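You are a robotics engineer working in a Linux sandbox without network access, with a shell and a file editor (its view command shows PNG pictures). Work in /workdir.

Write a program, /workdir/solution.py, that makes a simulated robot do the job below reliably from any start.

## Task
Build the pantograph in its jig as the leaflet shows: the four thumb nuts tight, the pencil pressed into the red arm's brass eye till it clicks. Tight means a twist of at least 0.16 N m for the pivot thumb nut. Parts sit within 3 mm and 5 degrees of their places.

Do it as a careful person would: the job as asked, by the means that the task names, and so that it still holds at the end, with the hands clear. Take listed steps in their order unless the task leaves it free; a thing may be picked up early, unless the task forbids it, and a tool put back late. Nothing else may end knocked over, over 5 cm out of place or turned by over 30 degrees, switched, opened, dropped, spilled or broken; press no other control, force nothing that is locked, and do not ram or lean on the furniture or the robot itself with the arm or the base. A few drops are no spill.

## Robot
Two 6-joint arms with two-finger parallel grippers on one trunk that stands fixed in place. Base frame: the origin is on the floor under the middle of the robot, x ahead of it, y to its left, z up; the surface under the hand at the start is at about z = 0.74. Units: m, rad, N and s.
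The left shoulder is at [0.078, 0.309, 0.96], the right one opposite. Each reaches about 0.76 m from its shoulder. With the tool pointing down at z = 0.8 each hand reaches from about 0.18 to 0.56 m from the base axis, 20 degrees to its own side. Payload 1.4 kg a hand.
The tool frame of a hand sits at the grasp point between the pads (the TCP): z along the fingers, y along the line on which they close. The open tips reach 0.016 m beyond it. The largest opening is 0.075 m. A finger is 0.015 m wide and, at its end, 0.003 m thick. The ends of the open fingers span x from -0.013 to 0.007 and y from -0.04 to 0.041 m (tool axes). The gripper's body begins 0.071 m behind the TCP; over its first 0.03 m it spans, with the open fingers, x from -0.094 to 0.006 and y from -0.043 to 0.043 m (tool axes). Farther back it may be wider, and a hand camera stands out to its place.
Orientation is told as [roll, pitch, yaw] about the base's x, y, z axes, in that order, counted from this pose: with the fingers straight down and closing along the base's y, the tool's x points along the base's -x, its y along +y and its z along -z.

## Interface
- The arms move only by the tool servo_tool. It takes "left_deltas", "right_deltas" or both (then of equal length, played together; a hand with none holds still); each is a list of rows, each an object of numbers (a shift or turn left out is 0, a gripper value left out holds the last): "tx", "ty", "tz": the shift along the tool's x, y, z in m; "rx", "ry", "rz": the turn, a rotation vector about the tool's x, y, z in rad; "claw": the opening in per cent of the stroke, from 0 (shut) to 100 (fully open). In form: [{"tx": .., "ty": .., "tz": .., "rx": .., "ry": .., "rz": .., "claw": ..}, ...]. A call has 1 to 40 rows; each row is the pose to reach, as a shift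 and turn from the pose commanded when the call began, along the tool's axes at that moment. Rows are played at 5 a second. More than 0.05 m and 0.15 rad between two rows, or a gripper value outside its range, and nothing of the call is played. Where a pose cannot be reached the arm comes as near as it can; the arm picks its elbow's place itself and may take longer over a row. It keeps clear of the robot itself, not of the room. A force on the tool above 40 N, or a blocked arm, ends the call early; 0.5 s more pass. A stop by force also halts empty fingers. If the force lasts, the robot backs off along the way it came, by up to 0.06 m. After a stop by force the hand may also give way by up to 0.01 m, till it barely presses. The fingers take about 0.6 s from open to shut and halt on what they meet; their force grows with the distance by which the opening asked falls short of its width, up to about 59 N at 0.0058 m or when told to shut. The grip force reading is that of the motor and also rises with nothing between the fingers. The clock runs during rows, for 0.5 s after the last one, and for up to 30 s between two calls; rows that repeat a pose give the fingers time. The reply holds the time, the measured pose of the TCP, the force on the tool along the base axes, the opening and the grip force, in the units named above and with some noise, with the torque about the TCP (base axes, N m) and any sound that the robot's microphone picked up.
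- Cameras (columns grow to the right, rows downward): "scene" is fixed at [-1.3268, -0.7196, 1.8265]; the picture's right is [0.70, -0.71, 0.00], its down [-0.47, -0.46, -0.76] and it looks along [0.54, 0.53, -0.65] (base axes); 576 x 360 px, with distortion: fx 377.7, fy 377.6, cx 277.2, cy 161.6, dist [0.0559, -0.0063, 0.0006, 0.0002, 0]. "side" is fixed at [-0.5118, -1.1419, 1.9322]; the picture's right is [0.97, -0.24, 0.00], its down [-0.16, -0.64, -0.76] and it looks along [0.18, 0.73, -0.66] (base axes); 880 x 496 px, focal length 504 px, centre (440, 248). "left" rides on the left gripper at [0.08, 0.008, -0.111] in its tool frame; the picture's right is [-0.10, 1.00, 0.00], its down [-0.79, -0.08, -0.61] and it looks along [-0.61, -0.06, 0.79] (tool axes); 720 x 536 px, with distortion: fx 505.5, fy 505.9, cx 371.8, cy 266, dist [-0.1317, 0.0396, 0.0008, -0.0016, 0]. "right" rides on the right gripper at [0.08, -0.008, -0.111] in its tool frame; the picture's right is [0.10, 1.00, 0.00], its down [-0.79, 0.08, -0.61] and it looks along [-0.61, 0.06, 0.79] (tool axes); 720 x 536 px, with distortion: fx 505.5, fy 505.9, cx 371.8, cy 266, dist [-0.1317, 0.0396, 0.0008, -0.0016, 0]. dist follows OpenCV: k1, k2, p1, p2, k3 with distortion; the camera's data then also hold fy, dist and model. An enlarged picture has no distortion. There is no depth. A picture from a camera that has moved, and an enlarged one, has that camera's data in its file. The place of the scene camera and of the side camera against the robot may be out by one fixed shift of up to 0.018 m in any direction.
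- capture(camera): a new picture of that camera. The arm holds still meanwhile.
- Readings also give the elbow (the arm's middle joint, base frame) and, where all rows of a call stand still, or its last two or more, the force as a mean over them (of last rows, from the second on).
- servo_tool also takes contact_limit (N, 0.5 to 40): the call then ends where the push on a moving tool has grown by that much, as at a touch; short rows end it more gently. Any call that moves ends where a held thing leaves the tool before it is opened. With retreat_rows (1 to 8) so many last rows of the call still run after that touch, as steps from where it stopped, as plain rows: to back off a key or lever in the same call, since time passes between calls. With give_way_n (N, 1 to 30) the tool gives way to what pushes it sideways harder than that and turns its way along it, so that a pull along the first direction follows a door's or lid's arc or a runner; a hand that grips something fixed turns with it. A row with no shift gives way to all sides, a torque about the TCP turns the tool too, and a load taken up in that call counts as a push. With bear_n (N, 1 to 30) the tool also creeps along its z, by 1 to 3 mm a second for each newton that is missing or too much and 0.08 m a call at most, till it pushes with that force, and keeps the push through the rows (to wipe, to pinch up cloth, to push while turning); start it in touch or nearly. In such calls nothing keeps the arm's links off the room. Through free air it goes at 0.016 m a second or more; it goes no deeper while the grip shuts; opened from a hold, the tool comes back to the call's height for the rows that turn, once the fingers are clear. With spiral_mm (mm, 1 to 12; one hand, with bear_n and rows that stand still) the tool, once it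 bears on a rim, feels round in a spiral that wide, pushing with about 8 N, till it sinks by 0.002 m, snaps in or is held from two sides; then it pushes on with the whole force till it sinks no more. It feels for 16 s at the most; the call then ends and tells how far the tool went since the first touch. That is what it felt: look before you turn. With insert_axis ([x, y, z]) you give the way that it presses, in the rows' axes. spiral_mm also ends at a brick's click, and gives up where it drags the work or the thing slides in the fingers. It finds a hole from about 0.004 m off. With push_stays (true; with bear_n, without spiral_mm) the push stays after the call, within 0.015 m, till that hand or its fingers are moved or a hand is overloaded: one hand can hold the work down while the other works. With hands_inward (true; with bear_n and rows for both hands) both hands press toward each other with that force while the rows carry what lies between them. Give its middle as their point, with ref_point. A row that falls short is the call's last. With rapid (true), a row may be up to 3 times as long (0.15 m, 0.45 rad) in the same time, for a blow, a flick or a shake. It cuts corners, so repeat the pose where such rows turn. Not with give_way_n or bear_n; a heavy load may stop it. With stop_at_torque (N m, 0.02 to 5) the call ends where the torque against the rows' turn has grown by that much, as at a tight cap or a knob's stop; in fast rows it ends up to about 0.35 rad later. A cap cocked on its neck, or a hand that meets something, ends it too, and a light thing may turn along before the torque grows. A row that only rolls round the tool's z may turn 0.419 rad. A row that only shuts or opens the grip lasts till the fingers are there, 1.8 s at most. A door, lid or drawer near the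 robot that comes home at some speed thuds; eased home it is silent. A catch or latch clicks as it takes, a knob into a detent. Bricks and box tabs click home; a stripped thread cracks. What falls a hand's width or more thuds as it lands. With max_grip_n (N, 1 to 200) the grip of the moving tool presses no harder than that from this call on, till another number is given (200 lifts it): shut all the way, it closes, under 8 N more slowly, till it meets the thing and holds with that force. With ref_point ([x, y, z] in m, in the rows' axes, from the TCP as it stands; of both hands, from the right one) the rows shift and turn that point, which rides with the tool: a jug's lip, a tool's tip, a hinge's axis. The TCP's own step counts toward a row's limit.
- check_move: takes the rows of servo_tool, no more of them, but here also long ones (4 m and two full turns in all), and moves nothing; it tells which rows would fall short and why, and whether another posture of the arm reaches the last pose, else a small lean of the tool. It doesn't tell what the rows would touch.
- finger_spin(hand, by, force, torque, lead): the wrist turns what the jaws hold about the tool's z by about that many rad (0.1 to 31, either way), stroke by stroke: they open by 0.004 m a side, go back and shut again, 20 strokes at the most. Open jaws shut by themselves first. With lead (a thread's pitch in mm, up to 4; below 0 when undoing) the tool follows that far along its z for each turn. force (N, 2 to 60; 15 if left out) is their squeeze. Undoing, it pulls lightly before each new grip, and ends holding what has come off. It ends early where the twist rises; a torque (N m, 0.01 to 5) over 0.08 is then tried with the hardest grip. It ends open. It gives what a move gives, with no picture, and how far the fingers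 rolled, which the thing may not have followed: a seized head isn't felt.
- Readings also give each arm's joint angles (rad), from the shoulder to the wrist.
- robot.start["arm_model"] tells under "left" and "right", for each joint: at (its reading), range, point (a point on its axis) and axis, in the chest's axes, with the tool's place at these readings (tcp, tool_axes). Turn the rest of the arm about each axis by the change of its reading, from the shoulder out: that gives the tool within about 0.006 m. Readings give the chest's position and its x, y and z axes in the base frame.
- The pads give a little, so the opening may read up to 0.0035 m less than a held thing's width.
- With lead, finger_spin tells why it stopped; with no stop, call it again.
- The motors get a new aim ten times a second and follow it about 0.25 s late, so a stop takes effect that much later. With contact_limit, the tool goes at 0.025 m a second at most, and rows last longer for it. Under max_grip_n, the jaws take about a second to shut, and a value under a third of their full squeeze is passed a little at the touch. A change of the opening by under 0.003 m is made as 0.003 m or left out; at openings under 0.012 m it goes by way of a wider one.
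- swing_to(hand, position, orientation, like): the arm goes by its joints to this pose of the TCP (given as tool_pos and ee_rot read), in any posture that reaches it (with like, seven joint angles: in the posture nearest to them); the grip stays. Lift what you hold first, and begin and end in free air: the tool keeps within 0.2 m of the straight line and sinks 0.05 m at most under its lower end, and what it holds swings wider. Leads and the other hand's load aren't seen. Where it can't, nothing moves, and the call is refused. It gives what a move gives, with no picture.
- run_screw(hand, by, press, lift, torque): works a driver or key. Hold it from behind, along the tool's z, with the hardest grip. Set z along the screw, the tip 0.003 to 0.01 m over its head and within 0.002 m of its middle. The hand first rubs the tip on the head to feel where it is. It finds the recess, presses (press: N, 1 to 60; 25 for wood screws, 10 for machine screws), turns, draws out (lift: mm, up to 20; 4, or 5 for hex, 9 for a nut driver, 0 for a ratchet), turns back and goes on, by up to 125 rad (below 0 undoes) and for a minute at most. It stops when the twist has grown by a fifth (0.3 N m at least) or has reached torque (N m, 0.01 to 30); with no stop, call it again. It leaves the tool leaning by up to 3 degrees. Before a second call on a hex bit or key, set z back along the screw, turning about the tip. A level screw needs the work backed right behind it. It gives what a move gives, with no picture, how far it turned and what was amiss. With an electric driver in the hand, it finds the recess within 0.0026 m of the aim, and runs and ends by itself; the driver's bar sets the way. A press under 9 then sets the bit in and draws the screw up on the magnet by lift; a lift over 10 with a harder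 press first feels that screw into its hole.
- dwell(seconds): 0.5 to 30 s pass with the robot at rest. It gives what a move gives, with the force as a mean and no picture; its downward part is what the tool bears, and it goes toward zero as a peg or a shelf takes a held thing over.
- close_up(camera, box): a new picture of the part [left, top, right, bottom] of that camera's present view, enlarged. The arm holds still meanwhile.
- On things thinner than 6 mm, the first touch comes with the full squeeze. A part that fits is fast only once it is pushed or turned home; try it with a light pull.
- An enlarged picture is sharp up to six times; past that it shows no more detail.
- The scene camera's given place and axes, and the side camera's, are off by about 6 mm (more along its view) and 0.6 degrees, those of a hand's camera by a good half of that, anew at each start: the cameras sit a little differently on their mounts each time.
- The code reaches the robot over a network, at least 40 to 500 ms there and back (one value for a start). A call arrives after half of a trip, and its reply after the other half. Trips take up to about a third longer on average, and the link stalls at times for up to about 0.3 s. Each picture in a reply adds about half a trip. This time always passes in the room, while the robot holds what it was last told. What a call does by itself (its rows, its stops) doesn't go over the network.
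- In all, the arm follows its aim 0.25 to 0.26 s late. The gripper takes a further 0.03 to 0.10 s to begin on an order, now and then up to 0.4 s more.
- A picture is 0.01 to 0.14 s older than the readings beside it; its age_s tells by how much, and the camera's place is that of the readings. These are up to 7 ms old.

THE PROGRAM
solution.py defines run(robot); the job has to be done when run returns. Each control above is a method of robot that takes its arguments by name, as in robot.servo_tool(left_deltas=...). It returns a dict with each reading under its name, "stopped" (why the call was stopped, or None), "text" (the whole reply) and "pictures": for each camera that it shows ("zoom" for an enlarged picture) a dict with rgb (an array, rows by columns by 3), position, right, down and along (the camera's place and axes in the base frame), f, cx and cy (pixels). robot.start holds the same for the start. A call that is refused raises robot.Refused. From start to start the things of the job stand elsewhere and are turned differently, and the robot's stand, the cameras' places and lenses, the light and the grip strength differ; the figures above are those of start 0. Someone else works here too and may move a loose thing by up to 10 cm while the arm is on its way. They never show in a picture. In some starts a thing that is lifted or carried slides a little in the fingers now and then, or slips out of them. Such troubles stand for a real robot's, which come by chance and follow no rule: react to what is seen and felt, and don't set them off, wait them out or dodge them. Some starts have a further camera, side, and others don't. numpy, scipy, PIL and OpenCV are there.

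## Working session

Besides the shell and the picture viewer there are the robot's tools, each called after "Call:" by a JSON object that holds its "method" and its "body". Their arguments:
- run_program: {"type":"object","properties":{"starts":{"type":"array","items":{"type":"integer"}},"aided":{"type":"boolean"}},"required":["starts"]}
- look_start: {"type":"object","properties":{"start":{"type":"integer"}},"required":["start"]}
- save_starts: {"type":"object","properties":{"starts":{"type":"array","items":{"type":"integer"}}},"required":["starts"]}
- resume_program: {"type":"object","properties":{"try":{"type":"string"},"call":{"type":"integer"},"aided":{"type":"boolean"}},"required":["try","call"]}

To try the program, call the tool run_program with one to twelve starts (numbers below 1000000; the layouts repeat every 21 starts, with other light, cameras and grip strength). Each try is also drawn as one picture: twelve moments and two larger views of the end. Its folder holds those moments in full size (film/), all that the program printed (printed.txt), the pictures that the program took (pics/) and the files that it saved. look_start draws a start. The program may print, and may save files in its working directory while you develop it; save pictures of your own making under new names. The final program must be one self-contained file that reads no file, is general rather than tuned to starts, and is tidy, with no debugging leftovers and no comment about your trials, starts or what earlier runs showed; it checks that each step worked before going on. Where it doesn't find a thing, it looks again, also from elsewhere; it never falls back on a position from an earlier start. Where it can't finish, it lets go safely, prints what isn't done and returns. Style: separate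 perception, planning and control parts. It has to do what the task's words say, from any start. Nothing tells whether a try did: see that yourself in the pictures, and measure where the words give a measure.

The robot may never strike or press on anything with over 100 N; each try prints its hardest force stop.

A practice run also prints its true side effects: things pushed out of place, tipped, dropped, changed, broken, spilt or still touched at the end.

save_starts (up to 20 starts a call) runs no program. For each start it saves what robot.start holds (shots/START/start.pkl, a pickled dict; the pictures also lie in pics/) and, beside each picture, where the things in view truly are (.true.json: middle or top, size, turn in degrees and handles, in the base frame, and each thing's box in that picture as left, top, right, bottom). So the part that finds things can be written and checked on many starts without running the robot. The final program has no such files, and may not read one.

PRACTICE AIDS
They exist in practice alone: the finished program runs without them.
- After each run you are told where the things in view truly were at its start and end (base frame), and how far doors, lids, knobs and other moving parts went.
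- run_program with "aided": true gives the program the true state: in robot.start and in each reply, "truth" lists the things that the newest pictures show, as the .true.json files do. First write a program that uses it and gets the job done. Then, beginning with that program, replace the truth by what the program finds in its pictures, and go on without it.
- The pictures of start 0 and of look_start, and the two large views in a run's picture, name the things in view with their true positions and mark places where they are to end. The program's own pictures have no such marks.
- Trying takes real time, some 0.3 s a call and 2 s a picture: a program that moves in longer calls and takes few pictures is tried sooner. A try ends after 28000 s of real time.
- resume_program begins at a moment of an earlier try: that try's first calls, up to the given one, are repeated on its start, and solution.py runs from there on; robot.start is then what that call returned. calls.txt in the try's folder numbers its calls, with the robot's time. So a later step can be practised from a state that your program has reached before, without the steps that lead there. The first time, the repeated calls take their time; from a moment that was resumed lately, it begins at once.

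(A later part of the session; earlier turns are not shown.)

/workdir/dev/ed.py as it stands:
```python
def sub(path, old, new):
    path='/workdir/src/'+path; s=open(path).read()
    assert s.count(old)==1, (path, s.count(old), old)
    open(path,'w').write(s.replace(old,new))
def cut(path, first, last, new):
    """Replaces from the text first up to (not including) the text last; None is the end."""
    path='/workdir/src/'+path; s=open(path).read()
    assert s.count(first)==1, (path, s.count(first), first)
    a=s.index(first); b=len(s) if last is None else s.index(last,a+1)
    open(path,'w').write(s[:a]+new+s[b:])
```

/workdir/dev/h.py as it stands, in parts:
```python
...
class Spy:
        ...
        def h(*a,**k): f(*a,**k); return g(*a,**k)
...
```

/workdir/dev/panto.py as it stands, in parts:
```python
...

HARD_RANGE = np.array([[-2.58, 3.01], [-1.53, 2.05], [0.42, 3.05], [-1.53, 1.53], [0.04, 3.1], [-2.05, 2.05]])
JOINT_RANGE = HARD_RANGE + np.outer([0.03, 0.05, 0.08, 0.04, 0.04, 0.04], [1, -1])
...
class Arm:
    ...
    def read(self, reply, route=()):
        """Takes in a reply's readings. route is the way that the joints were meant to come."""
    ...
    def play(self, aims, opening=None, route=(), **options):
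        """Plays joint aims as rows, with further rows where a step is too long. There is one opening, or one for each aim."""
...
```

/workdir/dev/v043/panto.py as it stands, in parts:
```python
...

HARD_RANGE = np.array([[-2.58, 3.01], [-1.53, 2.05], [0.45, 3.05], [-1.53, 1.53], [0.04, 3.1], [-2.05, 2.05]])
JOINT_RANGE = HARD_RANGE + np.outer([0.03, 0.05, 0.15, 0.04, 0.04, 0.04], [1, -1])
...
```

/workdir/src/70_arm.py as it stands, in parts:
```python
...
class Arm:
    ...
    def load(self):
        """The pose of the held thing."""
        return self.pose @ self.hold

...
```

```bash
cd /workdir; ls runs | tail -20; cat runs/046*/printed.txt; cat runs/046*/calls.txt | cut -c1-300; python - <<'E'
import pickle
d=pickle.load(open('/workdir/shots/0/start.pkl','rb'))
print(d['arm_model']['right'])
E
```

```text
038_start1
039_start1
040_start1
041_start1
042_start1
043_start0
043_start1
043_start10
043_start11
043_start2
043_start3
043_start4
043_start5
043_start6
043_start7
043_start8
043_start9
044_start7
045_start7
046_start1
rapid ok [-0.  -0.   0.  -0.  -0.   0.8] 4.4 6 
0.7 [-0. -0. -0.  0.  0.  0.] [ 0.6 -0.3  1. ] 
0.55 [ 0. -0.  0. -0.  0.  0.] [ 0.6 -0.3  1. ] 
0.48 [-0.  -0.   0.1 -0.   0.   0. ] [ 0.6 -0.3  1. ] 
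0.44 [ 0. -0.  0.  0.  0.  0.] [ 0.7 -0.3  1. ] 
1 0.8 s swing_to
2 4.4 s servo_tool
3 6.7 s servo_tool
4 7.9 s servo_tool
5 8.9 s servo_tool
6 9.8 s servo_tool
{'at': [0.47159, 0.15795, 0.0, 1.70484, 1.27758, 1.55631, 0.46618], 'range': [[-2.58309, 3.01942], [-1.53589, 2.05949], [0.0, 0.0], [0.03491, 3.05433], [-1.53589, 1.53589], [0.03491, 3.10669], [-2.05949, 2.05949]], 'point': [[0.06, -0.3, -0.0409], [0.0778, -0.2909, 0.0], [0.0778, -0.2909, 0.0], [0.1148, -0.272, 0.2607], [0.3392, -0.1576, 0.2476], [0.3745, -0.1396, 0.1737], [0.3391, -0.1571, 0.1383]], 'axis': [[0.0, 0.0, 1.0], [-0.4543, 0.8908, 0.0], [0.0, 0.0, 0.0], [-0.4543, 0.8908, 0.0], [-0.4543, 0.8908, 0.0], [-0.8908, -0.4543, -0.0013], [-0.0054, 0.0134, -0.9999]], 'slides': [False, False, False, False, False, False, False], 'tcp': [0.2944, -0.1556, 0.0076], 'tool_axes': [[-1.0, -0.0055, 0.0053], [-0.0054, 0.9999, 0.0135], [-0.0054, 0.0134, -0.9999]]}
```

```bash
cd /workdir; cat src/45_calibration.py src/50_scene.py
```

```text
# ----------------------------------------------------------------------------
# Perception: where a hand truly is. A Kalman filter learns from the pictures how each
# arm differs from its readings.
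# ----------------------------------------------------------------------------

PLAY = np.array([3.7, 1, 1, 1, 2, 1.4]) / 1000
WORK_POINT = np.array([0.42, 0, 0.8])


class Calibration:
    """Joint offsets, flex under weight, gear play, base and camera poses, and a local remainder."""
    OFFSET, FLEX, SLACK, BASE, CAMERA, LOCAL = (slice(6 * k, 6 * k + 6) for k in range(6))
    LOCAL_SPREAD = spread(0.0015, 0.0025)

    def __init__(self, chain, mount):
        self.chain, self.mount = chain, mount
        self.x = np.zeros(36)
        self.x[self.FLEX] = np.array([0, 0.6, 0.3, 3, 3, 0]) / 1000
        self.x[self.SLACK] = np.array([3.7, 0.9, 0, 0, 2, 1.4]) / 1000
        self.P = np.diag(np.r_[15, 25, 25, 55, 40, 55, 0.1, 0.6, 1.5, 4, 4, 0.1, 0.8, 0.5, 0.5, 0.7, 0.7, 0.5,
                               40, 40, 8, 7, 7, 50, 3, 3, 3, 6, 6, 6, np.zeros(6)] ** 2) / 1e6
        self.P[self.LOCAL, self.LOCAL] = self.LOCAL_SPREAD
        self.last = self.last_fix = None

    def base(self, x):
        return pose(WORK_POINT) @ from_twist(x[self.BASE]) @ pose(-WORK_POINT)

    def tool(self, q, slack, x=None, weight=None):
        x = self.x if x is None else x
        weight = self.chain.weight(q) if weight is None else weight
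        T = self.base(x) @ self.chain.tool(q + x[self.OFFSET] + x[self.FLEX] * weight + x[self.SLACK] * slack)
        return pose(T[:3, 3] + x[self.LOCAL][:3], rot(x[self.LOCAL][3:]) @ T[:3, :3])

    def camera(self, q, slack, x=None, weight=None):
        x = self.x if x is None else x
        return self.tool(q, slack, x, weight) @ self.mount @ from_twist(x[self.CAMERA])

    def motors(self, T):
        """The readings at which the tool stands at T, with the gear play centred; T may hold many poses."""
        x, T = self.x, np.array(T)
        T[..., :3, 3] -= x[self.LOCAL][:3]
        T[..., :3, :3] = rot(-x[self.LOCAL][3:]) @ T[..., :3, :3]
        q = self.chain.joints(inv(self.base(x)) @ T) - x[self.OFFSET]
        if q.ndim > 1:
            return q - x[self.FLEX] * (0, 10, 5.5, 0.4, 0, 0)
        return q - x[self.FLEX] * self.chain.weight(q - x[self.FLEX] * self.chain.weight(q))

    def drift(self, q):
        """Forgets the local remainder by as much as the hand has moved."""
        T = self.chain.tool(q)
        step = to_twist(inv(T if self.last is None else self.last) @ T)
        keep = np.exp(-0.03 - (norm(step[:3]) + 0.15 * norm(step[3:])) / 0.4)
        self.last = T
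        scale = np.ones(36)
        scale[self.LOCAL] = keep
        self.x, self.P = self.x * scale, self.P * np.outer(scale, scale)
        self.P[self.LOCAL, self.LOCAL] += (1 - keep ** 2) * self.LOCAL_SPREAD

    def sensitivity(self, q, slack, body):
        """How a body's apparent pose, in its own axes, changes with each parameter."""
        weight = self.chain.weight(q)
        seen = inv(self.camera(q, slack, self.x, weight)) @ body
        columns = [inv(body) @ self.camera(q, slack, self.x + 1e-6 * d, weight) @ seen for d in np.eye(36)]
        return -1e6 * np.array([(T[0, 3], T[1, 3], T[2, 3], T[2, 1], T[0, 2], T[1, 0]) for T in columns]).T

    def doubt(self, H):
        return H @ self.P @ H.T

    def learn(self, H, covariance, miss, information):
        """Takes in a fit that was made with the prior covariance and ended miss away from the prior."""
        stiffness = np.linalg.inv(covariance)
        gain = self.P @ H.T @ stiffness
        self.x = self.x + gain @ miss
        self.P = self.P - gain @ (covariance - np.linalg.inv(stiffness + information)) @ gain.T
        self.P = (self.P + self.P.T) / 2

    def observe(self, H, miss, noise):
        gain = self.P @ H.T @ np.linalg.inv(self.doubt(H) + noise)
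        self.x, self.P = self.x + gain @ miss, self.P - gain @ H @ self.P
        self.P = (self.P + self.P.T) / 2

# ----------------------------------------------------------------------------
# Perception: the scene as it is known, kept up to date from the hand cameras
# ----------------------------------------------------------------------------

class Thing:
    def __init__(self, kind, T, score=1.0):
        self.kind, self.pose, self.score = kind, T, score
        self.seat = None

    @property
    def shape(self):
        return SHAPES[self.kind]

    @property
    def solids(self):
        return self.shape.at(self.pose)

    @property
    def middle(self):
        return self.solids[0].middle

    def matches(self, finding):
        apart = apply(inv(self.pose), apply(finding.pose, self.shape.solids[0].middle)) - self.shape.solids[0].middle
        return finding.kind == self.kind and norm(apart * ((0.1, 1, 1) if self.kind in BARS else 1)) < 0.016


def pixel_doubt(picture, T, covariance, points):
    """How far, in pixels, the visible points of a body may lie from where they are expected."""
    at = picture.project(apply(T, points))
    J = np.stack([picture.project(apply(T @ from_twist(d * 1e-5), points)) - at for d in np.eye(6)], -1) / 1e-5
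    variance = np.einsum("nak,kl,nal->n", J, covariance, J)[picture.shows(at)]
    return float(np.sqrt(np.percentile(variance, 80))) if len(variance) else 0.0


class Scene:
    GRID = np.stack(np.meshgrid(np.arange(-0.348, 0.65, 0.004), np.arange(-0.748, 0.95, 0.004), -JIG_THICKNESS,
                                indexing="ij"), -1)[:, :, 0]

    def __init__(self):
        self.jig = None
        self.things = []
        self.table_colours = {}
        self.seen_table, self.seen_white = np.zeros((2, *self.GRID.shape[:2]), bool)

    def loose(self, *kinds):
        return sorted((thing for thing in self.things if thing.kind in kinds and thing.seat is None),
                      key=lambda thing: -thing.score)

    def seated(self, seat):
        return next((thing for thing in self.things if thing.seat == seat), None)

    def on_board(self, point):
        place = apply(inv(self.jig), point)[:2]
        return bool((BOARD[0, :2] < place).all() and (place < BOARD[2, :2]).all())

    def fixtures(self):
        """The jig, its prop, and the rails under the arms that lie on their rest."""
        solids = SHAPES["board"].at(self.jig @ pose(BOARD.mean(0))) + SHAPES["prop"].at(self.jig @ PROP)
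        for thing in self.loose(*BARS):
            if not self.on_board(thing.middle):
                solids += [SHAPES["rail"].solids[0].at(thing.pose @ pose(X * x)) for x in (-0.045, 0.045)]
        return solids

    def paper(self):
        """The cells of the table that the leaflet covers."""
        covered = self.seen_white & ~self.seen_table & (self.GRID[..., 0] > BOARD[2, 0] + 0.02)
        covered = cv2.morphologyEx(covered.astype(np.uint8), cv2.MORPH_CLOSE, np.ones((15, 15), np.uint8))
        return cv2.morphologyEx(covered * ~self.seen_table, cv2.MORPH_OPEN, np.ones((13, 13), np.uint8)) > 0

    def view(self, arm, data):
        """A picture from where the camera truly is, with the gripper masked."""
        arm.calibration.drift(arm.q)
        picture, tool = Picture(data, arm.calibration.camera(arm.q, arm.slack)), arm.pose
        if arm.held:
            arm.held.pose = tool @ arm.hold
        return picture.without([solid.at(tool) for solid in fingers(arm.opening) + [RAIL]], picture.f[0] / 100)

    def materials(self, arm, picture):
        colour = table_colour(picture) if picture.dist.any() or arm.name not in self.table_colours else None
        if colour is not None:
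            self.table_colours[arm.name] = colour
        return Materials(picture, self.table_colours.get(arm.name, USUAL_TABLE))

    def locate_hand(self, arm, picture):
        """Corrects the arm's calibration, and the picture's pose, by the jig's edges."""
        calibration, found = arm.calibration, None
        edges = jig_edges([thing.seat for thing in self.things])
        if self.jig is None:
            found = detect_jig(picture)
            if found is None:
                return False
            self.jig = pose([*found.pose[:2, 3], TABLE + JIG_THICKNESS], rz(heading(found.pose[:, 0])))
        H = calibration.sensitivity(arm.q, arm.slack, self.jig)
        covariance = calibration.doubt(H) + spread(0.0001, 0.0003)
        reach, guess = 2.5 * pixel_doubt(picture, self.jig, covariance, edges.point), self.jig
        if found or calibration.last_fix is None or reach > picture.f[0] / 12:
            found = found or detect_jig(picture)
            if found is None:
                return False
            reach, guess = 4, found.pose
        hiding = [solid for thing in self.things for solid in thing.solids] + SHAPES["prop"].at(self.jig @ PROP)
        fit = fit_edges([(picture.without(hiding, picture.f[0] / 120), lambda eye: edges)], guess, covariance,
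                        narrowing(max(reach, picture.f[0] / 80)), self.jig)
        if fit.support < 0.6 or fit.count < 25:
            return False
        calibration.learn(H, covariance, to_twist(inv(self.jig) @ fit.pose), fit.information)
        calibration.last_fix = fit
        picture.pose = self.jig @ inv(fit.pose) @ picture.pose
        return True

    def floor_at(self, picture, pixel):
        """The height and the material of what a small thing at a pixel would stand on."""
        point = picture.on_level(pixel, self.jig[2, 3] + 0.012)[0]
        place = apply(inv(self.jig), point)[:2]
        if self.on_board(point):
            return self.jig[2, 3], "wood"
        return TABLE, "table" if (WORK_AREA[0] < place).all() and (place < WORK_AREA[1]).all() else None

    def search(self, arm, picture, kinds):
        """Takes in the things of some kinds that a picture shows, and returns them. Drops those that have gone."""
        materials = self.materials(arm, picture)
        built = [solid for thing in self.things if thing.seat or thing is arm.held for solid in thing.solids]
        found = find_things(picture, materials, lambda pixel: self.floor_at(picture, pixel), kinds,
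                            built + SHAPES["prop"].at(self.jig @ PROP))
        found, seen = [self.sunk(picture, finding) for finding in found], []
        for thing in self.loose(*kinds):
            if thing is not arm.held and not any(map(thing.matches, found)) and self.has_gone(thing, picture, materials):
                self.things.remove(thing)
        for finding in found:
            distance = norm(finding.pose[:3, 3] - picture.eye)
            score = finding.score - 0.3 * distance
            if distance > 0.5:
                continue
            known = next((thing for thing in self.things if thing.matches(finding)), None)
            if known is None:
                known = Thing(finding.kind, finding.pose, score)
                self.things.append(known)
            if known.seat is None and known is not arm.held and score > known.score - 0.03:
                known.pose, known.score = finding.pose, score
                seen.append(known)
        pixels = picture.project(apply(self.jig, self.GRID))
        shown = picture.shows(pixels)
        self.seen_table |= shown & (picture.sample(materials["table"], pixels) > 0.9)
        self.seen_white |= shown & (picture.sample(materials["white"], pixels) > 0.6)
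        return seen

    def sunk(self, picture, finding):
        """A post that seems to stand over a socket stands lower, with its foot in it or, if square to it, its block."""
        if finding.kind not in POSTS or finding.pose[2, 2] < 0.9:
            return finding
        middle = apply(finding.pose, SHAPES[finding.kind].solids[0].middle)
        square_on = abs(wrap(heading((inv(self.jig) @ finding.pose)[:, 0]), np.pi / 2)) < 0.1
        point = picture.on_level(picture.project(middle), middle[2] - (0.016 if square_on else 0.008))[0]
        sockets = apply(self.jig, [SEAT[seat] for seat in POST_SEATS])
        if abs(sockets - point)[:, :2].max(1).min() > 0.007:
            return finding
        return finding._replace(pose=shifted(finding.pose, point - middle))

    def has_gone(self, thing, picture, materials):
        others = [solid for other in self.things if other is not thing for solid in other.solids]
        if picture.without(blockers=others).sees(apply(thing.pose, thing.shape.skin)).mean() < 0.8:
            return False
        reach = int(0.005 * picture.scale(thing.middle))
        return match_outline(picture, materials, thing.shape, thing.pose, reach).cover < 0.3

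    def measure(self, picture, materials, thing):
        """Fits a loose thing near where it is known, as this camera sees it. None if it is hidden."""
        others = [solid for other in self.things if other is not thing for solid in other.solids]
        picture, scale = picture.without(blockers=others + self.fixtures()[:1]), picture.scale(thing.middle)
        if picture.sees(apply(thing.pose, thing.shape.skin)).mean() < (0.1 if thing.kind in BARS else 0.35):
            return None
        if thing.kind in BARS:
            return refine(picture, thing.shape, thing.pose, 0.005 * scale, 0.01, rise=0.002)
        match = match_outline(picture, materials, thing.shape, thing.pose, int(0.012 * scale), firmness=2)
        return max((refine(picture, thing.shape, T, 0.002 * scale, 0.04, 0.003, 0.002) for T in (match.pose, thing.pose)),
                   key=lambda fit: fit.support * fit.count ** 0.5)

    def doubt(self, thing):
        """A thing that is missed again and again is dropped."""
        thing.score -= 0.15
        if thing.score < 0.25 and thing in self.things:
            self.things.remove(thing)

    def measure_seated(self, picture, thing, place):
        """Fits a thing in its place, at the height at which it fits best."""
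        others = [solid for other in self.things if other is not thing and other.seat for solid in other.solids]
        picture = picture.without(blockers=others + self.fixtures()[:1])
        scale, fits = picture.scale(place[:3, 3]), []
        for rise in (0, 0.003, 0.006, 0.009, 0.014):
            T = shifted(place, Z * rise)
            slant = 0.01 if thing.kind in BARS else 0.03
            covariance = in_own_axes(T, (0.0007, 0.0007, 0.002), slant, thing.shape.middle)
            fits.append(fit_edges([(picture, thing.shape.edges)], T, covariance,
                                  narrowing(max(0.0025 * scale, 5), 3 * thing.shape.roughness * scale)))
        return max(fits, key=lambda fit: fit.support * min(fit.count, 30))


def tool_picture(arm, data):
    """A picture in the tool's frame."""
    calibration = arm.calibration
    return Picture(data, calibration.mount @ from_twist(calibration.x[Calibration.CAMERA])).without([RAIL])


def locate_fingers(arm, pictures):
    """Corrects the camera's mount by the fingers' edges in pairs of a picture and the opening."""
    views = [(tool_picture(arm, data), lambda eye, edges=finger_edges(opening): edges) for data, opening in pictures]
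    H = np.zeros((6, 36))
    H[:, Calibration.CAMERA] = -adjoint(views[0][0].pose)
    covariance = arm.calibration.doubt(H) + spread(0.0001, 0.0003)
    fit = fit_edges(views, np.eye(4), covariance, (24, 16, 12, 8, 5, 3, 2, 2), noise=0.8)
    if fit.support > 0.6:
        arm.calibration.learn(H, covariance, to_twist(fit.pose), fit.information)
    return fit.support > 0.6


def locate_held(arm, data):
    """Fits the held thing's pose in the tool's frame. It can slide and swing between the pads, and a round one can roll."""
    shape, hold, grasp = arm.held.shape, arm.hold, arm.grasp
    picture = tool_picture(arm, data).without(blockers=fingers(grasp.width + 0.0008))
    pad = apply(hold, grasp.point)
    across = hold[:3, 0] if arm.held.kind in BARS else unit(np.cross(Y, pad - picture.eye))
    scale = picture.scale(hold[:3, 3])

    def fit_from(slide, swing, shift, turn):
        covariance = in_own_axes(hold, (shift, 0.0004, shift), (0.008, turn, 0.008), grasp.point)
        covariance[5, 5] += (0.12 * grasp.round * (len(symmetries_of(arm.held.kind)) == 4)) ** 2
        guess = shifted(turned(hold, Y * swing, pad), across * slide)
        return fit_edges([(picture, shape.edges)], guess, covariance, narrowing(0.004 * scale, 3 * shape.roughness * scale), hold)

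    near = fit_from(0, 0, 0.0015, 0.05)
    swings = (0,) if near.support > 0.7 else (0, -0.2, 0.2, -0.4, 0.4)
    far = max((fit_from(slide, swing, 0.004, 0.2) for slide in np.linspace(-0.01, 0.01, 5) for swing in swings),
              key=lambda fit: fit.support * fit.count ** 0.5)
    return far if far.support * far.count ** 0.5 > 1.06 * near.support * near.count ** 0.5 else near
```

```bash
cd /workdir; python - <<'E'
import sys; sys.path.insert(0,'dev')
from ed import *
sub('25_robot.py','[0.42, 3.05]','[0.45, 3.05]')
E
python dev/build.py; grep -n "HARD_RANGE =" dev/panto.py
cat > solution.py <<'E'
exec(open('/workdir/dev/h.py').read())
def run(robot): play(robot, most=4)
E
python -m pyflakes dev/panto.py 2>&1 | head
```

```text
422:HARD_RANGE = np.array([[-2.58, 3.01], [-1.53, 2.05], [0.45, 3.05], [-1.53, 1.53], [0.04, 3.1], [-2.05, 2.05]])
python3.13: No module named pyflakes
```

Call:
{"method": "run_program", "body": {"starts": [33,34,35,36,37,38,39,40,41,44,46,48]}}

```text
start 33: the program ran to its end; ended at 1943 s after 1082 calls; force stops 0; side effects: none; picture: runs/047_start33/film.png
truly, at the start (base frame, m): pivot post middle [0.767, -0.308, 0.767], turned 129.0 degrees; tracer post middle [0.448, -0.417, 0.749], turned 22.0 degrees; pivot post middle [0.381, -0.317, 0.767], turned 100.0 degrees; pivot post middle [0.485, -0.479, 0.767], turned 120.0 degrees; anchor block middle [0.331, -0.045, 0.763], turned 68.0 degrees; anchor arm middle [0.468, 0.269, 0.759], turned 169.0 degrees; link arm middle [0.475, 0.309, 0.759], turned 169.0 degrees; pencil arm middle [0.482, 0.348, 0.759], turned 169.0 degrees; link arm middle [0.489, 0.387, 0.759], turned 169.0 degrees; pivot thumb nut middle [0.736, -0.242, 0.747], turned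 -97.0 degrees; pivot thumb nut middle [0.333, -0.364, 0.747], turned -48.0 degrees; pivot thumb nut middle [0.36, -0.269, 0.747], turned -162.0 degrees; pivot thumb nut middle [0.363, -0.448, 0.747], turned -165.0 degrees; pantograph pencil middle [0.429, -0.475, 0.783], turned -93.0 degrees; arm rest middle [0.478, 0.328, 0.748], turned -101.0 degrees; pencil stand middle [0.429, -0.475, 0.762], turned -93.0 degrees
truly, at the end (base frame, m): pivot post middle [0.5, -0.11, 0.771], turned 178.0 degrees; tracer post middle [0.393, -0.02, 0.771], turned -2.0 degrees; pivot post middle [0.607, -0.02, 0.771], turned 89.0 degrees; pivot post middle [0.5, 0.07, 0.771], turned 178.0 degrees; anchor block middle [0.392, 0.16, 0.767], turned 90.0 degrees; anchor arm middle [0.5, 0.07, 0.777], turned 140.0 degrees; link arm middle [0.446, 0.025, 0.783], turned -140.0 degrees; pencil arm middle [0.5, -0.11, 0.783], turned -140.0 degrees; link arm middle [0.447, -0.065, 0.777], turned 140.0 degrees; pivot thumb nut middle [0.393, -0.02, 0.793], turned -81.0 degrees; pivot thumb nut middle [0.5, -0.11, 0.793], turned -15.0 degrees; pivot thumb nut middle [0.5, 0.07, 0.793], turned 150.0 degrees; pivot thumb nut middle [0.607, -0.02, 0.793], turned -139.0 degrees; pantograph pencil middle [0.393, -0.2, 0.786], turned -75.0 degrees; pencil stand middle [0.428, -0.475, 0.762], turned -93.0 degrees; side upright middle [0.51, 0.585, 0.845], turned -90.0 degrees
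                                                                                                                                                                                                                                                                                                                                                                                                                                                                                                                                                                                                                                                                                                                                                                                                                                                                                                                                                                                                                                                                                                                                                                                                                                                                                                                                                                                                                                                                                                                                                                                                                                                                                                                                                                                                                                                                                                                                                                                                                                                                                                                                                                                                                                                                                                                                                                                                                                                                                                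                                 RESULT 1943s {'tracer': 2, 'upper link': 1, 'pencil': 1} undone []

start 34: the program ran to its end; ended at 1036 s after 710 calls; force stops 1, the hardest at 41 N; side effects: none; picture: runs/047_start34/film.png
truly, at the start (base frame, m): pivot post middle [0.295, 0.211, 0.767], turned 26.0 degrees; tracer post middle [0.62, 0.128, 0.749], turned 130.0 degrees; pivot post middle [0.324, -0.029, 0.767], turned 92.0 degrees; pivot post middle [0.438, -0.023, 0.767], turned 64.0 degrees; anchor block middle [0.292, 0.03, 0.763], turned 148.0 degrees; anchor arm middle [0.49, 0.489, 0.759], turned 180.0 degrees; link arm middle [0.49, 0.529, 0.759], turned 180.0 degrees; pencil arm middle [0.491, 0.569, 0.759], turned 180.0 degrees; link arm middle [0.491, 0.609, 0.759], turned 180.0 degrees; pivot thumb nut middle [0.272, -0.049, 0.747], turned 65.0 degrees; pivot thumb nut middle [0.367, -0.03, 0.747], turned -177.0 degrees; pivot thumb nut middle [0.5, -0.014, 0.747], turned 59.0 degrees; pantograph pencil middle [0.401, -0.101, 0.783], turned -119.0 degrees; pencil stand middle [0.401, -0.101, 0.762], turned -119.0 degrees; post holder middle [0.515, -0.105, 0.749], turned -90.0 degrees; arm rest middle [0.49, 0.549, 0.748], turned -90.0 degrees
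truly, at the end (base frame, m): pivot post middle [0.448, 0.158, 0.769], turned 22.0 degrees; tracer post middle [0.343, 0.23, 0.771], turned -90.0 degrees; pivot post middle [0.45, 0.32, 0.771], turned -179.0 degrees; pivot post middle [0.557, 0.23, 0.771], turned 90.0 degrees; anchor block middle [0.342, 0.41, 0.767], turned -180.0 degrees; anchor arm middle [0.45, 0.32, 0.777], turned 140.0 degrees; link arm middle [0.388, 0.177, 0.771], turned 131.0 degrees; pencil arm middle [0.491, 0.569, 0.759], turned 180.0 degrees; link arm middle [0.398, 0.187, 0.783], turned 142.0 degrees; pivot thumb nut middle [0.272, -0.049, 0.747], turned 65.0 degrees; pivot thumb nut middle [0.367, -0.03, 0.747], turned -177.0 degrees; pivot thumb nut middle [0.5, -0.014, 0.747], turned 59.0 degrees; pantograph pencil middle [0.401, -0.101, 0.783], turned -119.0 degrees; arm rest middle [0.49, 0.549, 0.748], turned -90.0 degrees
                                                                                                                                                                                                                                                                                                                                                                                                                                                                                                                                                                                                                                                                                                                                                                                                                                                                                                                                                                                                                                                                                                                                                                                                                                                                                                                                                                                                                                                                                                                                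                                                                                                                                                                                                                                                                                                                                                                                                                                                                                                                                                                                                                                                                                                                                                                                                                                    RESULT 1036s {'left': 3, 'yellow arm': 1, 'lower link': 4} undone ['lower link', 'red arm', 'upper link', 'far nut', 'left nut', 'right nut', 'tracer nut', 'pencil', 'far joint', 'left joint', 'right joint', 'tracer joint']

start 35: the program ran to its end; ended at 1849 s after 855 calls; force stops 0; side effects: pg pencil is still touched; picture: runs/047_start35/film.png
truly, at the start (base frame, m): pivot post middle [0.571, -0.171, 0.749], turned -6.0 degrees; tracer post middle [0.449, -0.206, 0.749], turned -156.0 degrees; pivot post middle [0.649, -0.06, 0.767], turned 32.0 degrees; pivot post middle [0.466, -0.302, 0.767], turned 149.0 degrees; anchor block middle [0.647, -0.35, 0.763], turned -44.0 degrees; anchor arm middle [0.456, 0.368, 0.759], turned 155.0 degrees; link arm middle [0.473, 0.404, 0.759], turned 155.0 degrees; pencil arm middle [0.49, 0.441, 0.759], turned 155.0 degrees; link arm middle [0.507, 0.477, 0.759], turned 155.0 degrees; pivot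 thumb nut middle [0.402, -0.309, 0.747], turned 32.0 degrees; pivot thumb nut middle [0.322, -0.177, 0.747], turned -136.0 degrees; pivot thumb nut middle [0.465, -0.178, 0.747], turned -89.0 degrees; pivot thumb nut middle [0.444, -0.361, 0.747], turned -55.0 degrees; pantograph pencil middle [0.574, -0.37, 0.783], turned -71.0 degrees; arm rest middle [0.481, 0.422, 0.748], turned -115.0 degrees; brass thumb nut middle [0.405, 0.66, 0.747], turned -90.0 degrees
truly, at the end (base frame, m): pivot post middle [0.5, -0.01, 0.771], turned 89.0 degrees; tracer post middle [0.393, 0.08, 0.771], turned -2.0 degrees; pivot post middle [0.5, 0.17, 0.771], turned 88.0 degrees; pivot post middle [0.607, 0.08, 0.771], turned 180.0 degrees; anchor block middle [0.392, 0.26, 0.767], turned 90.0 degrees; anchor arm middle [0.499, 0.17, 0.777], turned 140.0 degrees; link arm middle [0.446, 0.035, 0.777], turned 140.0 degrees; pencil arm middle [0.499, -0.01, 0.783], turned -140.0 degrees; link arm middle [0.446, 0.124, 0.783], turned -140.0 degrees; pivot thumb nut middle [0.5, -0.01, 0.793], turned 29.0 degrees; pivot thumb nut middle [0.607, 0.08, 0.793], turned -118.0 degrees; pivot thumb nut middle [0.5, 0.17, 0.793], turned -103.0 degrees; pivot thumb nut middle [0.393, 0.08, 0.793], turned -31.0 degrees; pantograph pencil middle [0.298, -0.457, 1.021], turned -47.0 degrees; arm rest middle [0.481, 0.422, 0.748], turned -115.0 degrees; brass thumb nut middle [0.405, 0.66, 0.747], turned -90.0 degrees
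                                                                                                                                                                                                                                                                                                                                                                                                                                                                                                                                                                                                                                                                                                                                                                                                                                                                                                                                                                                                                                                                                                                                                                                                                                                                                                                                                                                                                                                                                                                                                                                                                                                                                                                                                                                                                                                                                                                                                                                                                                                                                                                                                                                                                                                                                                                                                                                                                                                                   RESULT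 1849s {'anchor': 1, 'tracer': 1, 'pencil': 4} undone ['pencil', 'far joint', 'left joint', 'right joint', 'tracer joint']

start 36: the program ran to its end; ended at 1807 s after 944 calls; force stops 0; side effects: pg pencil is still touched; picture: runs/047_start36/film.png
truly, at the start (base frame, m): pivot post middle [0.594, -0.315, 0.767], turned -171.0 degrees; tracer post middle [0.508, -0.157, 0.749], turned -19.0 degrees; pivot post middle [0.518, -0.123, 0.767], turned 115.0 degrees; pivot post middle [0.43, -0.225, 0.767], turned 42.0 degrees; anchor block middle [0.376, 0.023, 0.763], turned -146.0 degrees; anchor arm middle [0.492, 0.425, 0.759], turned -158.0 degrees; link arm middle [0.478, 0.462, 0.759], turned -158.0 degrees; pencil arm middle [0.463, 0.499, 0.759], turned -158.0 degrees; link arm middle [0.448, 0.536, 0.759], turned -158.0 degrees; pivot thumb nut middle [0.625, -0.121, 0.747], turned -177.0 degrees; pivot thumb nut middle [0.389, -0.141, 0.747], turned -46.0 degrees; pivot thumb nut middle [0.382, -0.32, 0.747], turned -51.0 degrees; pivot thumb nut middle [0.473, -0.164, 0.747], turned -112.0 degrees; pantograph pencil middle [0.495, -0.265, 0.783], turned -55.0 degrees; arm rest middle [0.47, 0.48, 0.748], turned -68.0 degrees; pencil stand middle [0.495, -0.265, 0.762], turned -55.0 degrees
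truly, at the end (base frame, m): pivot post middle [0.55, 0.04, 0.771], turned -180.0 degrees; tracer post middle [0.443, 0.13, 0.771], turned -92.0 degrees; pivot post middle [0.657, 0.13, 0.771], turned 179.0 degrees; pivot post middle [0.55, 0.22, 0.771], turned 88.0 degrees; anchor block middle [0.442, 0.309, 0.767], turned -90.0 degrees; anchor arm middle [0.55, 0.219, 0.777], turned 140.0 degrees; link arm middle [0.496, 0.085, 0.777], turned 140.0 degrees; pencil arm middle [0.55, 0.04, 0.783], turned -140.0 degrees; link arm middle [0.496, 0.175, 0.783], turned -140.0 degrees; pivot thumb nut middle [0.443, 0.13, 0.793], turned 145.0 degrees; pivot thumb nut middle [0.657, 0.13, 0.793], turned -49.0 degrees; pivot thumb nut middle [0.55, 0.04, 0.793], turned -54.0 degrees; pivot thumb nut middle [0.55, 0.22, 0.793], turned -108.0 degrees; pantograph pencil middle [0.288, -0.467, 1.016], turned -139.0 degrees; arm rest middle [0.47, 0.48, 0.748], turned -68.0 degrees; pencil stand middle [0.494, -0.263, 0.762], turned -56.0 degrees
                                                                                                                                                                                                                                                                                                                                                                                                                                                                                                                                                                                                                                                                                                                                                                                                                                                                                                                                                                                                                                                                                                                                                                                                                                                                                                                                                                                               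                                                                                                                                                                                                                                                                                                                                                                                                                                                                                                                                                                                                                                                                                                                                                                                                                                                                                                                                                                                                                                                                   RESULT 1807s {'tracer': 3, 'far nut': 1, 'pencil': 4} undone ['pencil', 'far joint', 'left joint', 'right joint', 'tracer joint']

start 37: the program ran to its end; ended at 2512 s after 1176 calls; force stops 0; side effects: pg pencil is still touched; picture: runs/047_start37/film.png
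truly, at the start (base frame, m): pivot post middle [0.698, -0.228, 0.767], turned 150.0 degrees; tracer post middle [0.492, -0.327, 0.749], turned 33.0 degrees; pivot post middle [0.371, -0.276, 0.767], turned 12.0 degrees; pivot post middle [0.45, -0.2, 0.767], turned 124.0 degrees; anchor block middle [0.328, 0.027, 0.763], turned 15.0 degrees; anchor arm middle [0.548, 0.398, 0.759], turned -151.0 degrees; link arm middle [0.529, 0.433, 0.759], turned -151.0 degrees; pencil arm middle [0.51, 0.468, 0.759], turned -151.0 degrees; link arm middle [0.491, 0.503, 0.759], turned -151.0 degrees; pivot thumb nut middle [0.427, -0.348, 0.747], turned 132.0 degrees; pivot thumb nut middle [0.347, -0.374, 0.747], turned -159.0 degrees; pivot thumb nut middle [0.363, -0.226, 0.747], turned -111.0 degrees; pivot thumb nut middle [0.559, -0.339, 0.747], turned -57.0 degrees; pantograph pencil middle [0.438, -0.276, 0.783], turned -112.0 degrees; pencil stand middle [0.438, -0.276, 0.762], turned -112.0 degrees; post holder middle [0.565, -0.255, 0.749], turned -90.0 degrees
truly, at the end (base frame, m): pivot post middle [0.5, -0.01, 0.771], turned 180.0 degrees; tracer post middle [0.393, 0.08, 0.771], turned -92.0 degrees; pivot post middle [0.5, 0.17, 0.771], turned 88.0 degrees; pivot post middle [0.607, 0.08, 0.771], turned -180.0 degrees; anchor block middle [0.392, 0.26, 0.767], turned 0.0 degrees; anchor arm middle [0.5, 0.169, 0.777], turned 140.0 degrees; link arm middle [0.446, 0.125, 0.783], turned -140.0 degrees; pencil arm middle [0.5, -0.009, 0.783], turned -141.0 degrees; link arm middle [0.447, 0.035, 0.777], turned 140.0 degrees; pivot thumb nut middle [0.5, 0.17, 0.793], turned 133.0 degrees; pivot thumb nut middle [0.393, 0.08, 0.793], turned -143.0 degrees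; pivot thumb nut middle [0.607, 0.08, 0.793], turned -111.0 degrees; pivot thumb nut middle [0.5, -0.01, 0.793], turned -110.0 degrees; pantograph pencil middle [0.292, -0.454, 1.017], turned -143.0 degrees; pencil stand middle [0.438, -0.276, 0.762], turned -112.0 degrees; arm rest middle [0.519, 0.45, 0.748], turned -61.0 degrees
                                                                                                                                                                                                                                                                                                                                                                                                                                                                                                                                                                                                                                                                                                                                                                                                                                                                                                                                                                                                                                                                                                                                                                                                                                                                                                                                                                                                                                                                                                                                                                                                                                                                                                                                                                                                                                                                                                                                                                                                                                                                                                                                                 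                                                                                                                                                                                                                                                                                               RESULT 2512s {'tracer': 1, 'left nut': 1, 'tracer nut': 1, 'pencil': 4} undone ['pencil', 'far joint', 'left joint', 'right joint', 'tracer joint']

start 38: the program ran to its end; ended at 1211 s after 619 calls; force stops 0; side effects: none; picture: runs/047_start38/film.png
truly, at the start (base frame, m): pivot post middle [0.685, 0.012, 0.767], turned 95.0 degrees; tracer post middle [0.29, 0.102, 0.749], turned 172.0 degrees; pivot post middle [0.634, 0.375, 0.749], turned -85.0 degrees; pivot post middle [0.408, -0.098, 0.767], turned 59.0 degrees; anchor block middle [0.321, 0.04, 0.763], turned -19.0 degrees; anchor arm middle [0.393, 0.634, 0.759], turned -170.0 degrees; link arm middle [0.386, 0.673, 0.759], turned -170.0 degrees; pencil arm middle [0.379, 0.713, 0.759], turned -170.0 degrees; link arm middle [0.371, 0.752, 0.759], turned -170.0 degrees; pivot thumb nut middle [0.41, 0.029, 0.747], turned -169.0 degrees; pivot thumb nut middle [0.454, 0.079, 0.747], turned -70.0 degrees; pivot thumb nut middle [0.632, 0.177, 0.747], turned -99.0 degrees; pivot thumb nut middle [0.524, -0.133, 0.747], turned -86.0 degrees; pantograph pencil middle [0.331, -0.035, 0.783], turned -111.0 degrees; pencil stand middle [0.331, -0.035, 0.762], turned -111.0 degrees; post holder middle [0.515, -0.005, 0.749], turned -90.0 degrees
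truly, at the end (base frame, m): pivot post middle [0.45, 0.24, 0.771], turned 90.0 degrees; tracer post middle [0.322, 0.319, 0.781], turned -89.0 degrees; pivot post middle [0.557, 0.33, 0.771], turned -91.0 degrees; pivot post middle [0.45, 0.42, 0.771], turned 90.0 degrees; anchor block middle [0.321, 0.04, 0.763], turned -19.0 degrees; anchor arm middle [0.393, 0.634, 0.759], turned -170.0 degrees; link arm middle [0.386, 0.673, 0.759], turned -170.0 degrees; pencil arm middle [0.379, 0.713, 0.759], turned -170.0 degrees; link arm middle [0.371, 0.752, 0.759], turned -170.0 degrees; pivot thumb nut middle [0.41, 0.029, 0.747], turned -169.0 degrees; pivot thumb nut middle [0.454, 0.079, 0.747], turned -70.0 degrees; pivot thumb nut middle [0.632, 0.177, 0.747], turned -99.0 degrees; pivot thumb nut middle [0.524, -0.133, 0.747], turned -86.0 degrees; pantograph pencil middle [0.331, -0.035, 0.783], turned -111.0 degrees; arm rest middle [0.382, 0.693, 0.748], turned -80.0 degrees
                                                                                                                                                                                                                                                                                                                                                                                                                                                                                                                                                                                                                                                                                                                                                                                                                                                                                                                                                                                                                                                                                                                                                                                                                                                                                                                                                                                                                                                      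                                                                                                                                                                                                                                                                                                                                                                                                                                                                                                                                                                                                                                                                                                                                                                                                                                                                                    RESULT 1210s {'far': 3, 'left': 1, 'anchor': 4, 'tracer': 1} undone ['anchor', 'yellow arm', 'lower link', 'red arm', 'upper link', 'far nut', 'left nut', 'right nut', 'tracer nut', 'pencil', 'far joint', 'left joint', 'right joint', 'tracer joint']

start 39: the program ran to its end; ended at 444 s after 215 calls; force stops 0; side effects: pg tracer is still touched; picture: runs/047_start39/film.png
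truly, at the start (base frame, m): pivot post middle [0.658, -0.327, 0.767], turned 127.0 degrees; tracer post middle [0.603, -0.177, 0.749], turned 158.0 degrees; pivot post middle [0.414, -0.198, 0.749], turned -7.0 degrees; pivot post middle [0.691, 0.073, 0.767], turned 85.0 degrees; anchor block middle [0.335, -0.03, 0.763], turned 151.0 degrees; anchor arm middle [0.5, 0.381, 0.759], turned 173.0 degrees; link arm middle [0.505, 0.42, 0.759], turned 173.0 degrees; pencil arm middle [0.51, 0.46, 0.759], turned 173.0 degrees; link arm middle [0.515, 0.5, 0.759], turned 173.0 degrees; pivot thumb nut middle [0.384, -0.207, 0.747], turned -139.0 degrees; pivot thumb nut middle [0.418, -0.275, 0.747], turned 65.0 degrees; pivot thumb nut middle [0.504, -0.364, 0.747], turned -24.0 degrees; pivot thumb nut middle [0.466, -0.248, 0.747], turned 170.0 degrees; pantograph pencil middle [0.56, -0.361, 0.783], turned -92.0 degrees; pencil stand middle [0.56, -0.361, 0.762], turned -92.0 degrees; post holder middle [0.565, -0.255, 0.749], turned -90.0 degrees
truly, at the end (base frame, m): pivot post middle [0.5, 0.17, 0.771], turned -180.0 degrees; tracer post middle [0.491, -0.068, 0.772], turned -134.0 degrees; pivot post middle [0.5, -0.01, 0.771], turned 90.0 degrees; pivot post middle [0.607, 0.08, 0.771], turned 90.0 degrees; anchor block middle [0.392, 0.26, 0.767], turned 180.0 degrees; anchor arm middle [0.5, 0.381, 0.759], turned 173.0 degrees; link arm middle [0.505, 0.42, 0.759], turned 173.0 degrees; pencil arm middle [0.51, 0.46, 0.759], turned 173.0 degrees; link arm middle [0.515, 0.5, 0.759], turned 173.0 degrees; pivot thumb nut middle [0.384, -0.207, 0.747], turned -139.0 degrees; pivot thumb nut middle [0.418, -0.275, 0.747], turned 65.0 degrees; pivot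 thumb nut middle [0.504, -0.364, 0.747], turned -24.0 degrees; pivot thumb nut middle [0.466, -0.248, 0.747], turned 170.0 degrees; pantograph pencil middle [0.56, -0.361, 0.783], turned -92.0 degrees; post holder middle [0.565, -0.255, 0.749], turned -90.0 degrees; pencil stand middle [0.56, -0.361, 0.762], turned -92.0 degrees
                                                                                                                                                                                                                                                                                                                                                                                                                                                                                                                                                                                                                                                                                                                                                                                                                                                                                                                                                                                                                                                                                                                                                                                                                                                                                                                                                                                                                                                                                                                                                                                                                                                                                                                                                                                                                                                                                                                                                                                                                                                                                                                                                    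                                                                                                                                                                                                                                    RESULT 444s {} undone ['tracer', 'yellow arm', 'lower link', 'red arm', 'upper link', 'far nut', 'left nut', 'right nut', 'tracer nut', 'pencil', 'far joint', 'left joint', 'right joint', 'tracer joint']

start 40: the program ran to its end; ended at 2279 s after 1013 calls; force stops 0; side effects: none; picture: runs/047_start40/film.png
truly, at the start (base frame, m): pivot post middle [0.483, -0.29, 0.749], turned 143.0 degrees; tracer post middle [0.441, -0.267, 0.749], turned -165.0 degrees; pivot post middle [0.382, -0.414, 0.767], turned 170.0 degrees; pivot post middle [0.444, -0.322, 0.767], turned -84.0 degrees; anchor block middle [0.756, -0.304, 0.763], turned -36.0 degrees; anchor arm middle [0.402, 0.289, 0.759], turned 156.0 degrees; link arm middle [0.418, 0.325, 0.759], turned 156.0 degrees; pencil arm middle [0.434, 0.362, 0.759], turned 156.0 degrees; link arm middle [0.45, 0.399, 0.759], turned 156.0 degrees; pivot thumb nut middle [0.361, -0.287, 0.747], turned 154.0 degrees; pivot thumb nut middle [0.347, -0.165, 0.747], turned 49.0 degrees; pivot thumb nut middle [0.354, -0.367, 0.747], turned -51.0 degrees; pivot thumb nut middle [0.457, -0.287, 0.747], turned 7.0 degrees; pantograph pencil middle [0.447, -0.414, 0.783], turned -77.0 degrees; pencil stand middle [0.447, -0.414, 0.762], turned -77.0 degrees; post holder middle [0.565, -0.355, 0.749], turned -90.0 degrees
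truly, at the end (base frame, m): pivot post middle [0.5, -0.11, 0.771], turned -2.0 degrees; tracer post middle [0.393, -0.02, 0.771], turned -2.0 degrees; pivot post middle [0.608, -0.02, 0.771], turned -90.0 degrees; pivot post middle [0.5, 0.07, 0.771], turned -92.0 degrees; anchor block middle [0.392, 0.16, 0.767], turned 0.0 degrees; anchor arm middle [0.5, 0.069, 0.777], turned 140.0 degrees; link arm middle [0.447, -0.065, 0.777], turned 140.0 degrees; pencil arm middle [0.5, -0.109, 0.783], turned -140.0 degrees; link arm middle [0.446, 0.025, 0.783], turned -140.0 degrees; pivot thumb nut middle [0.608, -0.02, 0.793], turned 151.0 degrees; pivot thumb nut middle [0.393, -0.02, 0.793], turned 47.0 degrees; pivot thumb nut middle [0.5, -0.11, 0.793], turned -40.0 degrees; pivot thumb nut middle [0.5, 0.07, 0.793], turned 28.0 degrees; pantograph pencil middle [0.392, -0.198, 0.786], turned -44.0 degrees; side upright middle [0.51, 0.585, 0.845], turned -90.0 degrees; pencil stand middle [0.447, -0.415, 0.762], turned -77.0 degrees
                                                                                                                                                                                                                                                                                                                                                                                                                                                                                                                                                                                                                                                                                                                                                                                                                                                                                                                                                                                                                                                                                                                                                                                                                                                                                                                                                                                                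                                                                                                                                                                                                                                                                                                                                                                                                                                                                                                                                                                                                                                                                                                                                                                                                                                                                                                                                                                                                                                                                                                                                                     RESULT 2278s {'far': 1, 'tracer': 1} undone []

start 41: the program ran to its end; ended at 935 s after 421 calls; force stops 0; side effects: none; picture: runs/047_start41/film.png
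truly, at the start (base frame, m): pivot post middle [0.569, -0.437, 0.767], turned -4.0 degrees; tracer post middle [0.311, -0.311, 0.749], turned -28.0 degrees; pivot post middle [0.657, -0.36, 0.767], turned 87.0 degrees; pivot post middle [0.357, -0.411, 0.767], turned -166.0 degrees; anchor block middle [0.643, -0.216, 0.763], turned 168.0 degrees; anchor arm middle [0.505, 0.305, 0.759], turned 180.0 degrees; link arm middle [0.505, 0.345, 0.759], turned 180.0 degrees; pencil arm middle [0.505, 0.385, 0.759], turned 180.0 degrees; link arm middle [0.505, 0.425, 0.759], turned 180.0 degrees; pivot thumb nut middle [0.52, -0.409, 0.747], turned -149.0 degrees; pivot thumb nut middle [0.457, -0.276, 0.747], turned 166.0 degrees; pivot thumb nut middle [0.543, -0.2, 0.747], turned 10.0 degrees; pivot thumb nut middle [0.323, -0.092, 0.747], turned 163.0 degrees; pantograph pencil middle [0.465, -0.395, 0.783], turned -90.0 degrees; pencil stand middle [0.465, -0.395, 0.762], turned -90.0 degrees; arm rest middle [0.505, 0.365, 0.748], turned -90.0 degrees
truly, at the end (base frame, m): pivot post middle [0.5, 0.12, 0.771], turned 90.0 degrees; tracer post middle [0.311, -0.311, 0.749], turned -28.0 degrees; pivot post middle [0.5, -0.06, 0.771], turned 90.0 degrees; pivot post middle [0.607, 0.03, 0.771], turned -90.0 degrees; anchor block middle [0.393, 0.21, 0.767], turned -90.0 degrees; anchor arm middle [0.505, 0.305, 0.759], turned 180.0 degrees; link arm middle [0.505, 0.345, 0.759], turned 180.0 degrees; pencil arm middle [0.505, 0.385, 0.759], turned 180.0 degrees; link arm middle [0.505, 0.425, 0.759], turned 180.0 degrees; pivot thumb nut middle [0.52, -0.409, 0.747], turned -149.0 degrees; pivot thumb nut middle [0.457, -0.276, 0.747], turned 166.0 degrees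; pivot thumb nut middle [0.543, -0.2, 0.747], turned 10.0 degrees; pivot thumb nut middle [0.323, -0.092, 0.747], turned 163.0 degrees; pantograph pencil middle [0.465, -0.395, 0.783], turned -90.0 degrees; pencil stand middle [0.465, -0.395, 0.762], turned -90.0 degrees; brass thumb nut middle [0.405, 0.61, 0.747], turned -90.0 degrees
                                                                                                                                                                                                                                                                                                                                                                                                                                                                                                                                                                                                                                                                                                                                                                                                                                                                                                                                                                                                                                                                                                                                                                                                                                                                                                                                                                                                                                                                                                                                                                                                                                                                                                                                                                                                                                                                                                                                                                                                                                                                                                                                            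                                                                                                                                                                                                                                 RESULT 935s {'tracer': 4} undone ['tracer', 'yellow arm', 'lower link', 'red arm', 'upper link', 'far nut', 'left nut', 'right nut', 'tracer nut', 'pencil', 'far joint', 'left joint', 'right joint', 'tracer joint']

start 44: the program ran to its end; ended at 353 s after 152 calls; force stops 0; side effects: none; picture: runs/047_start44/film.png
truly, at the start (base frame, m): pivot post middle [0.759, -0.074, 0.767], turned -139.0 degrees; tracer post middle [0.423, -0.196, 0.749], turned 96.0 degrees; pivot post middle [0.65, -0.066, 0.767], turned -115.0 degrees; pivot post middle [0.592, -0.122, 0.767], turned 155.0 degrees; anchor block middle [0.4, -0.285, 0.763], turned -13.0 degrees; anchor arm middle [0.466, 0.417, 0.759], turned 156.0 degrees; link arm middle [0.482, 0.453, 0.759], turned 156.0 degrees; pencil arm middle [0.498, 0.49, 0.759], turned 156.0 degrees; link arm middle [0.514, 0.527, 0.759], turned 156.0 degrees; pivot thumb nut middle [0.335, 0.046, 0.747], turned -175.0 degrees; pivot thumb nut middle [0.676, -0.265, 0.747], turned -5.0 degrees; pivot thumb nut middle [0.351, -0.163, 0.747], turned 162.0 degrees; pivot thumb nut middle [0.341, -0.045, 0.747], turned -148.0 degrees; pantograph pencil middle [0.494, -0.315, 0.783], turned -65.0 degrees; pencil stand middle [0.494, -0.315, 0.762], turned -65.0 degrees
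truly, at the end (base frame, m): pivot post middle [0.759, -0.074, 0.767], turned -139.0 degrees; tracer post middle [0.423, -0.196, 0.749], turned 96.0 degrees; pivot post middle [0.5, 0.22, 0.771], turned -90.0 degrees; pivot post middle [0.607, 0.13, 0.771], turned 180.0 degrees; anchor block middle [0.4, -0.285, 0.763], turned -13.0 degrees; anchor arm middle [0.466, 0.417, 0.759], turned 156.0 degrees; link arm middle [0.482, 0.453, 0.759], turned 156.0 degrees; pencil arm middle [0.498, 0.49, 0.759], turned 156.0 degrees; link arm middle [0.514, 0.527, 0.759], turned 156.0 degrees; pivot thumb nut middle [0.335, 0.046, 0.747], turned -175.0 degrees; pivot thumb nut middle [0.676, -0.265, 0.747], turned -5.0 degrees; pivot thumb nut middle [0.351, -0.163, 0.747], turned 162.0 degrees; pivot thumb nut middle [0.341, -0.045, 0.747], turned -148.0 degrees; pantograph pencil middle [0.494, -0.315, 0.783], turned -65.0 degrees; arm rest middle [0.49, 0.472, 0.748], turned -114.0 degrees; pencil stand middle [0.494, -0.315, 0.762], turned -65.0 degrees
                                                                                                                                                                                                                                                                                                                                                                                                                                                                                                                                                                                                                                                                                                                                                                                                                                                                                                                                                                                                                                                                                                                                                                                                                                                                                                                                                                                  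                                                                                                                                                                                                                                                                                                                                                                                                                                                                                                                                                                                                                                                                                                                                                                                                                                                                                                                                                                         RESULT 353s {'right': 4} undone ['right', 'anchor', 'tracer', 'yellow arm', 'lower link', 'red arm', 'upper link', 'far nut', 'left nut', 'right nut', 'tracer nut', 'pencil', 'far joint', 'left joint', 'right joint', 'tracer joint']

start 46: the program ran to its end; ended at 278 s after 144 calls; force stops 0; side effects: pg tracer is still touched; picture: runs/047_start46/film.png
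truly, at the start (base frame, m): pivot post middle [0.721, -0.389, 0.767], turned -29.0 degrees; tracer post middle [0.751, -0.222, 0.749], turned -165.0 degrees; pivot post middle [0.579, -0.261, 0.767], turned 107.0 degrees; pivot post middle [0.453, -0.27, 0.767], turned 13.0 degrees; anchor block middle [0.81, -0.268, 0.763], turned -150.0 degrees; anchor arm middle [0.565, 0.259, 0.759], turned 179.0 degrees; link arm middle [0.565, 0.299, 0.759], turned 179.0 degrees; pencil arm middle [0.566, 0.339, 0.759], turned 179.0 degrees; link arm middle [0.566, 0.379, 0.759], turned 179.0 degrees; pivot thumb nut middle [0.737, -0.443, 0.747], turned 18.0 degrees; pivot thumb nut middle [0.446, -0.476, 0.747], turned -36.0 degrees; pivot thumb nut middle [0.491, -0.332, 0.747], turned 172.0 degrees; pivot thumb nut middle [0.373, -0.063, 0.747], turned -100.0 degrees; pantograph pencil middle [0.43, -0.413, 0.783], turned -111.0 degrees; pencil stand middle [0.43, -0.413, 0.762], turned -111.0 degrees; brass thumb nut middle [0.455, 0.56, 0.747], turned -90.0 degrees
truly, at the end (base frame, m): pivot post middle [0.55, -0.11, 0.771], turned 0.0 degrees; tracer post middle [0.467, 0.053, 0.769], turned -142.0 degrees; pivot post middle [0.55, 0.07, 0.771], turned 89.0 degrees; pivot post middle [0.657, -0.02, 0.771], turned 0.0 degrees; anchor block middle [0.81, -0.268, 0.763], turned -150.0 degrees; anchor arm middle [0.565, 0.259, 0.759], turned 179.0 degrees; link arm middle [0.565, 0.299, 0.759], turned 179.0 degrees; pencil arm middle [0.566, 0.339, 0.759], turned 179.0 degrees; link arm middle [0.566, 0.379, 0.759], turned 179.0 degrees; pivot thumb nut middle [0.737, -0.443, 0.747], turned 18.0 degrees; pivot thumb nut middle [0.446, -0.476, 0.747], turned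 -36.0 degrees; pivot thumb nut middle [0.491, -0.332, 0.747], turned 172.0 degrees; pivot thumb nut middle [0.373, -0.063, 0.747], turned -100.0 degrees; pantograph pencil middle [0.43, -0.413, 0.783], turned -111.0 degrees; arm rest middle [0.565, 0.319, 0.748], turned -91.0 degrees; brass thumb nut middle [0.455, 0.56, 0.747], turned -90.0 degrees
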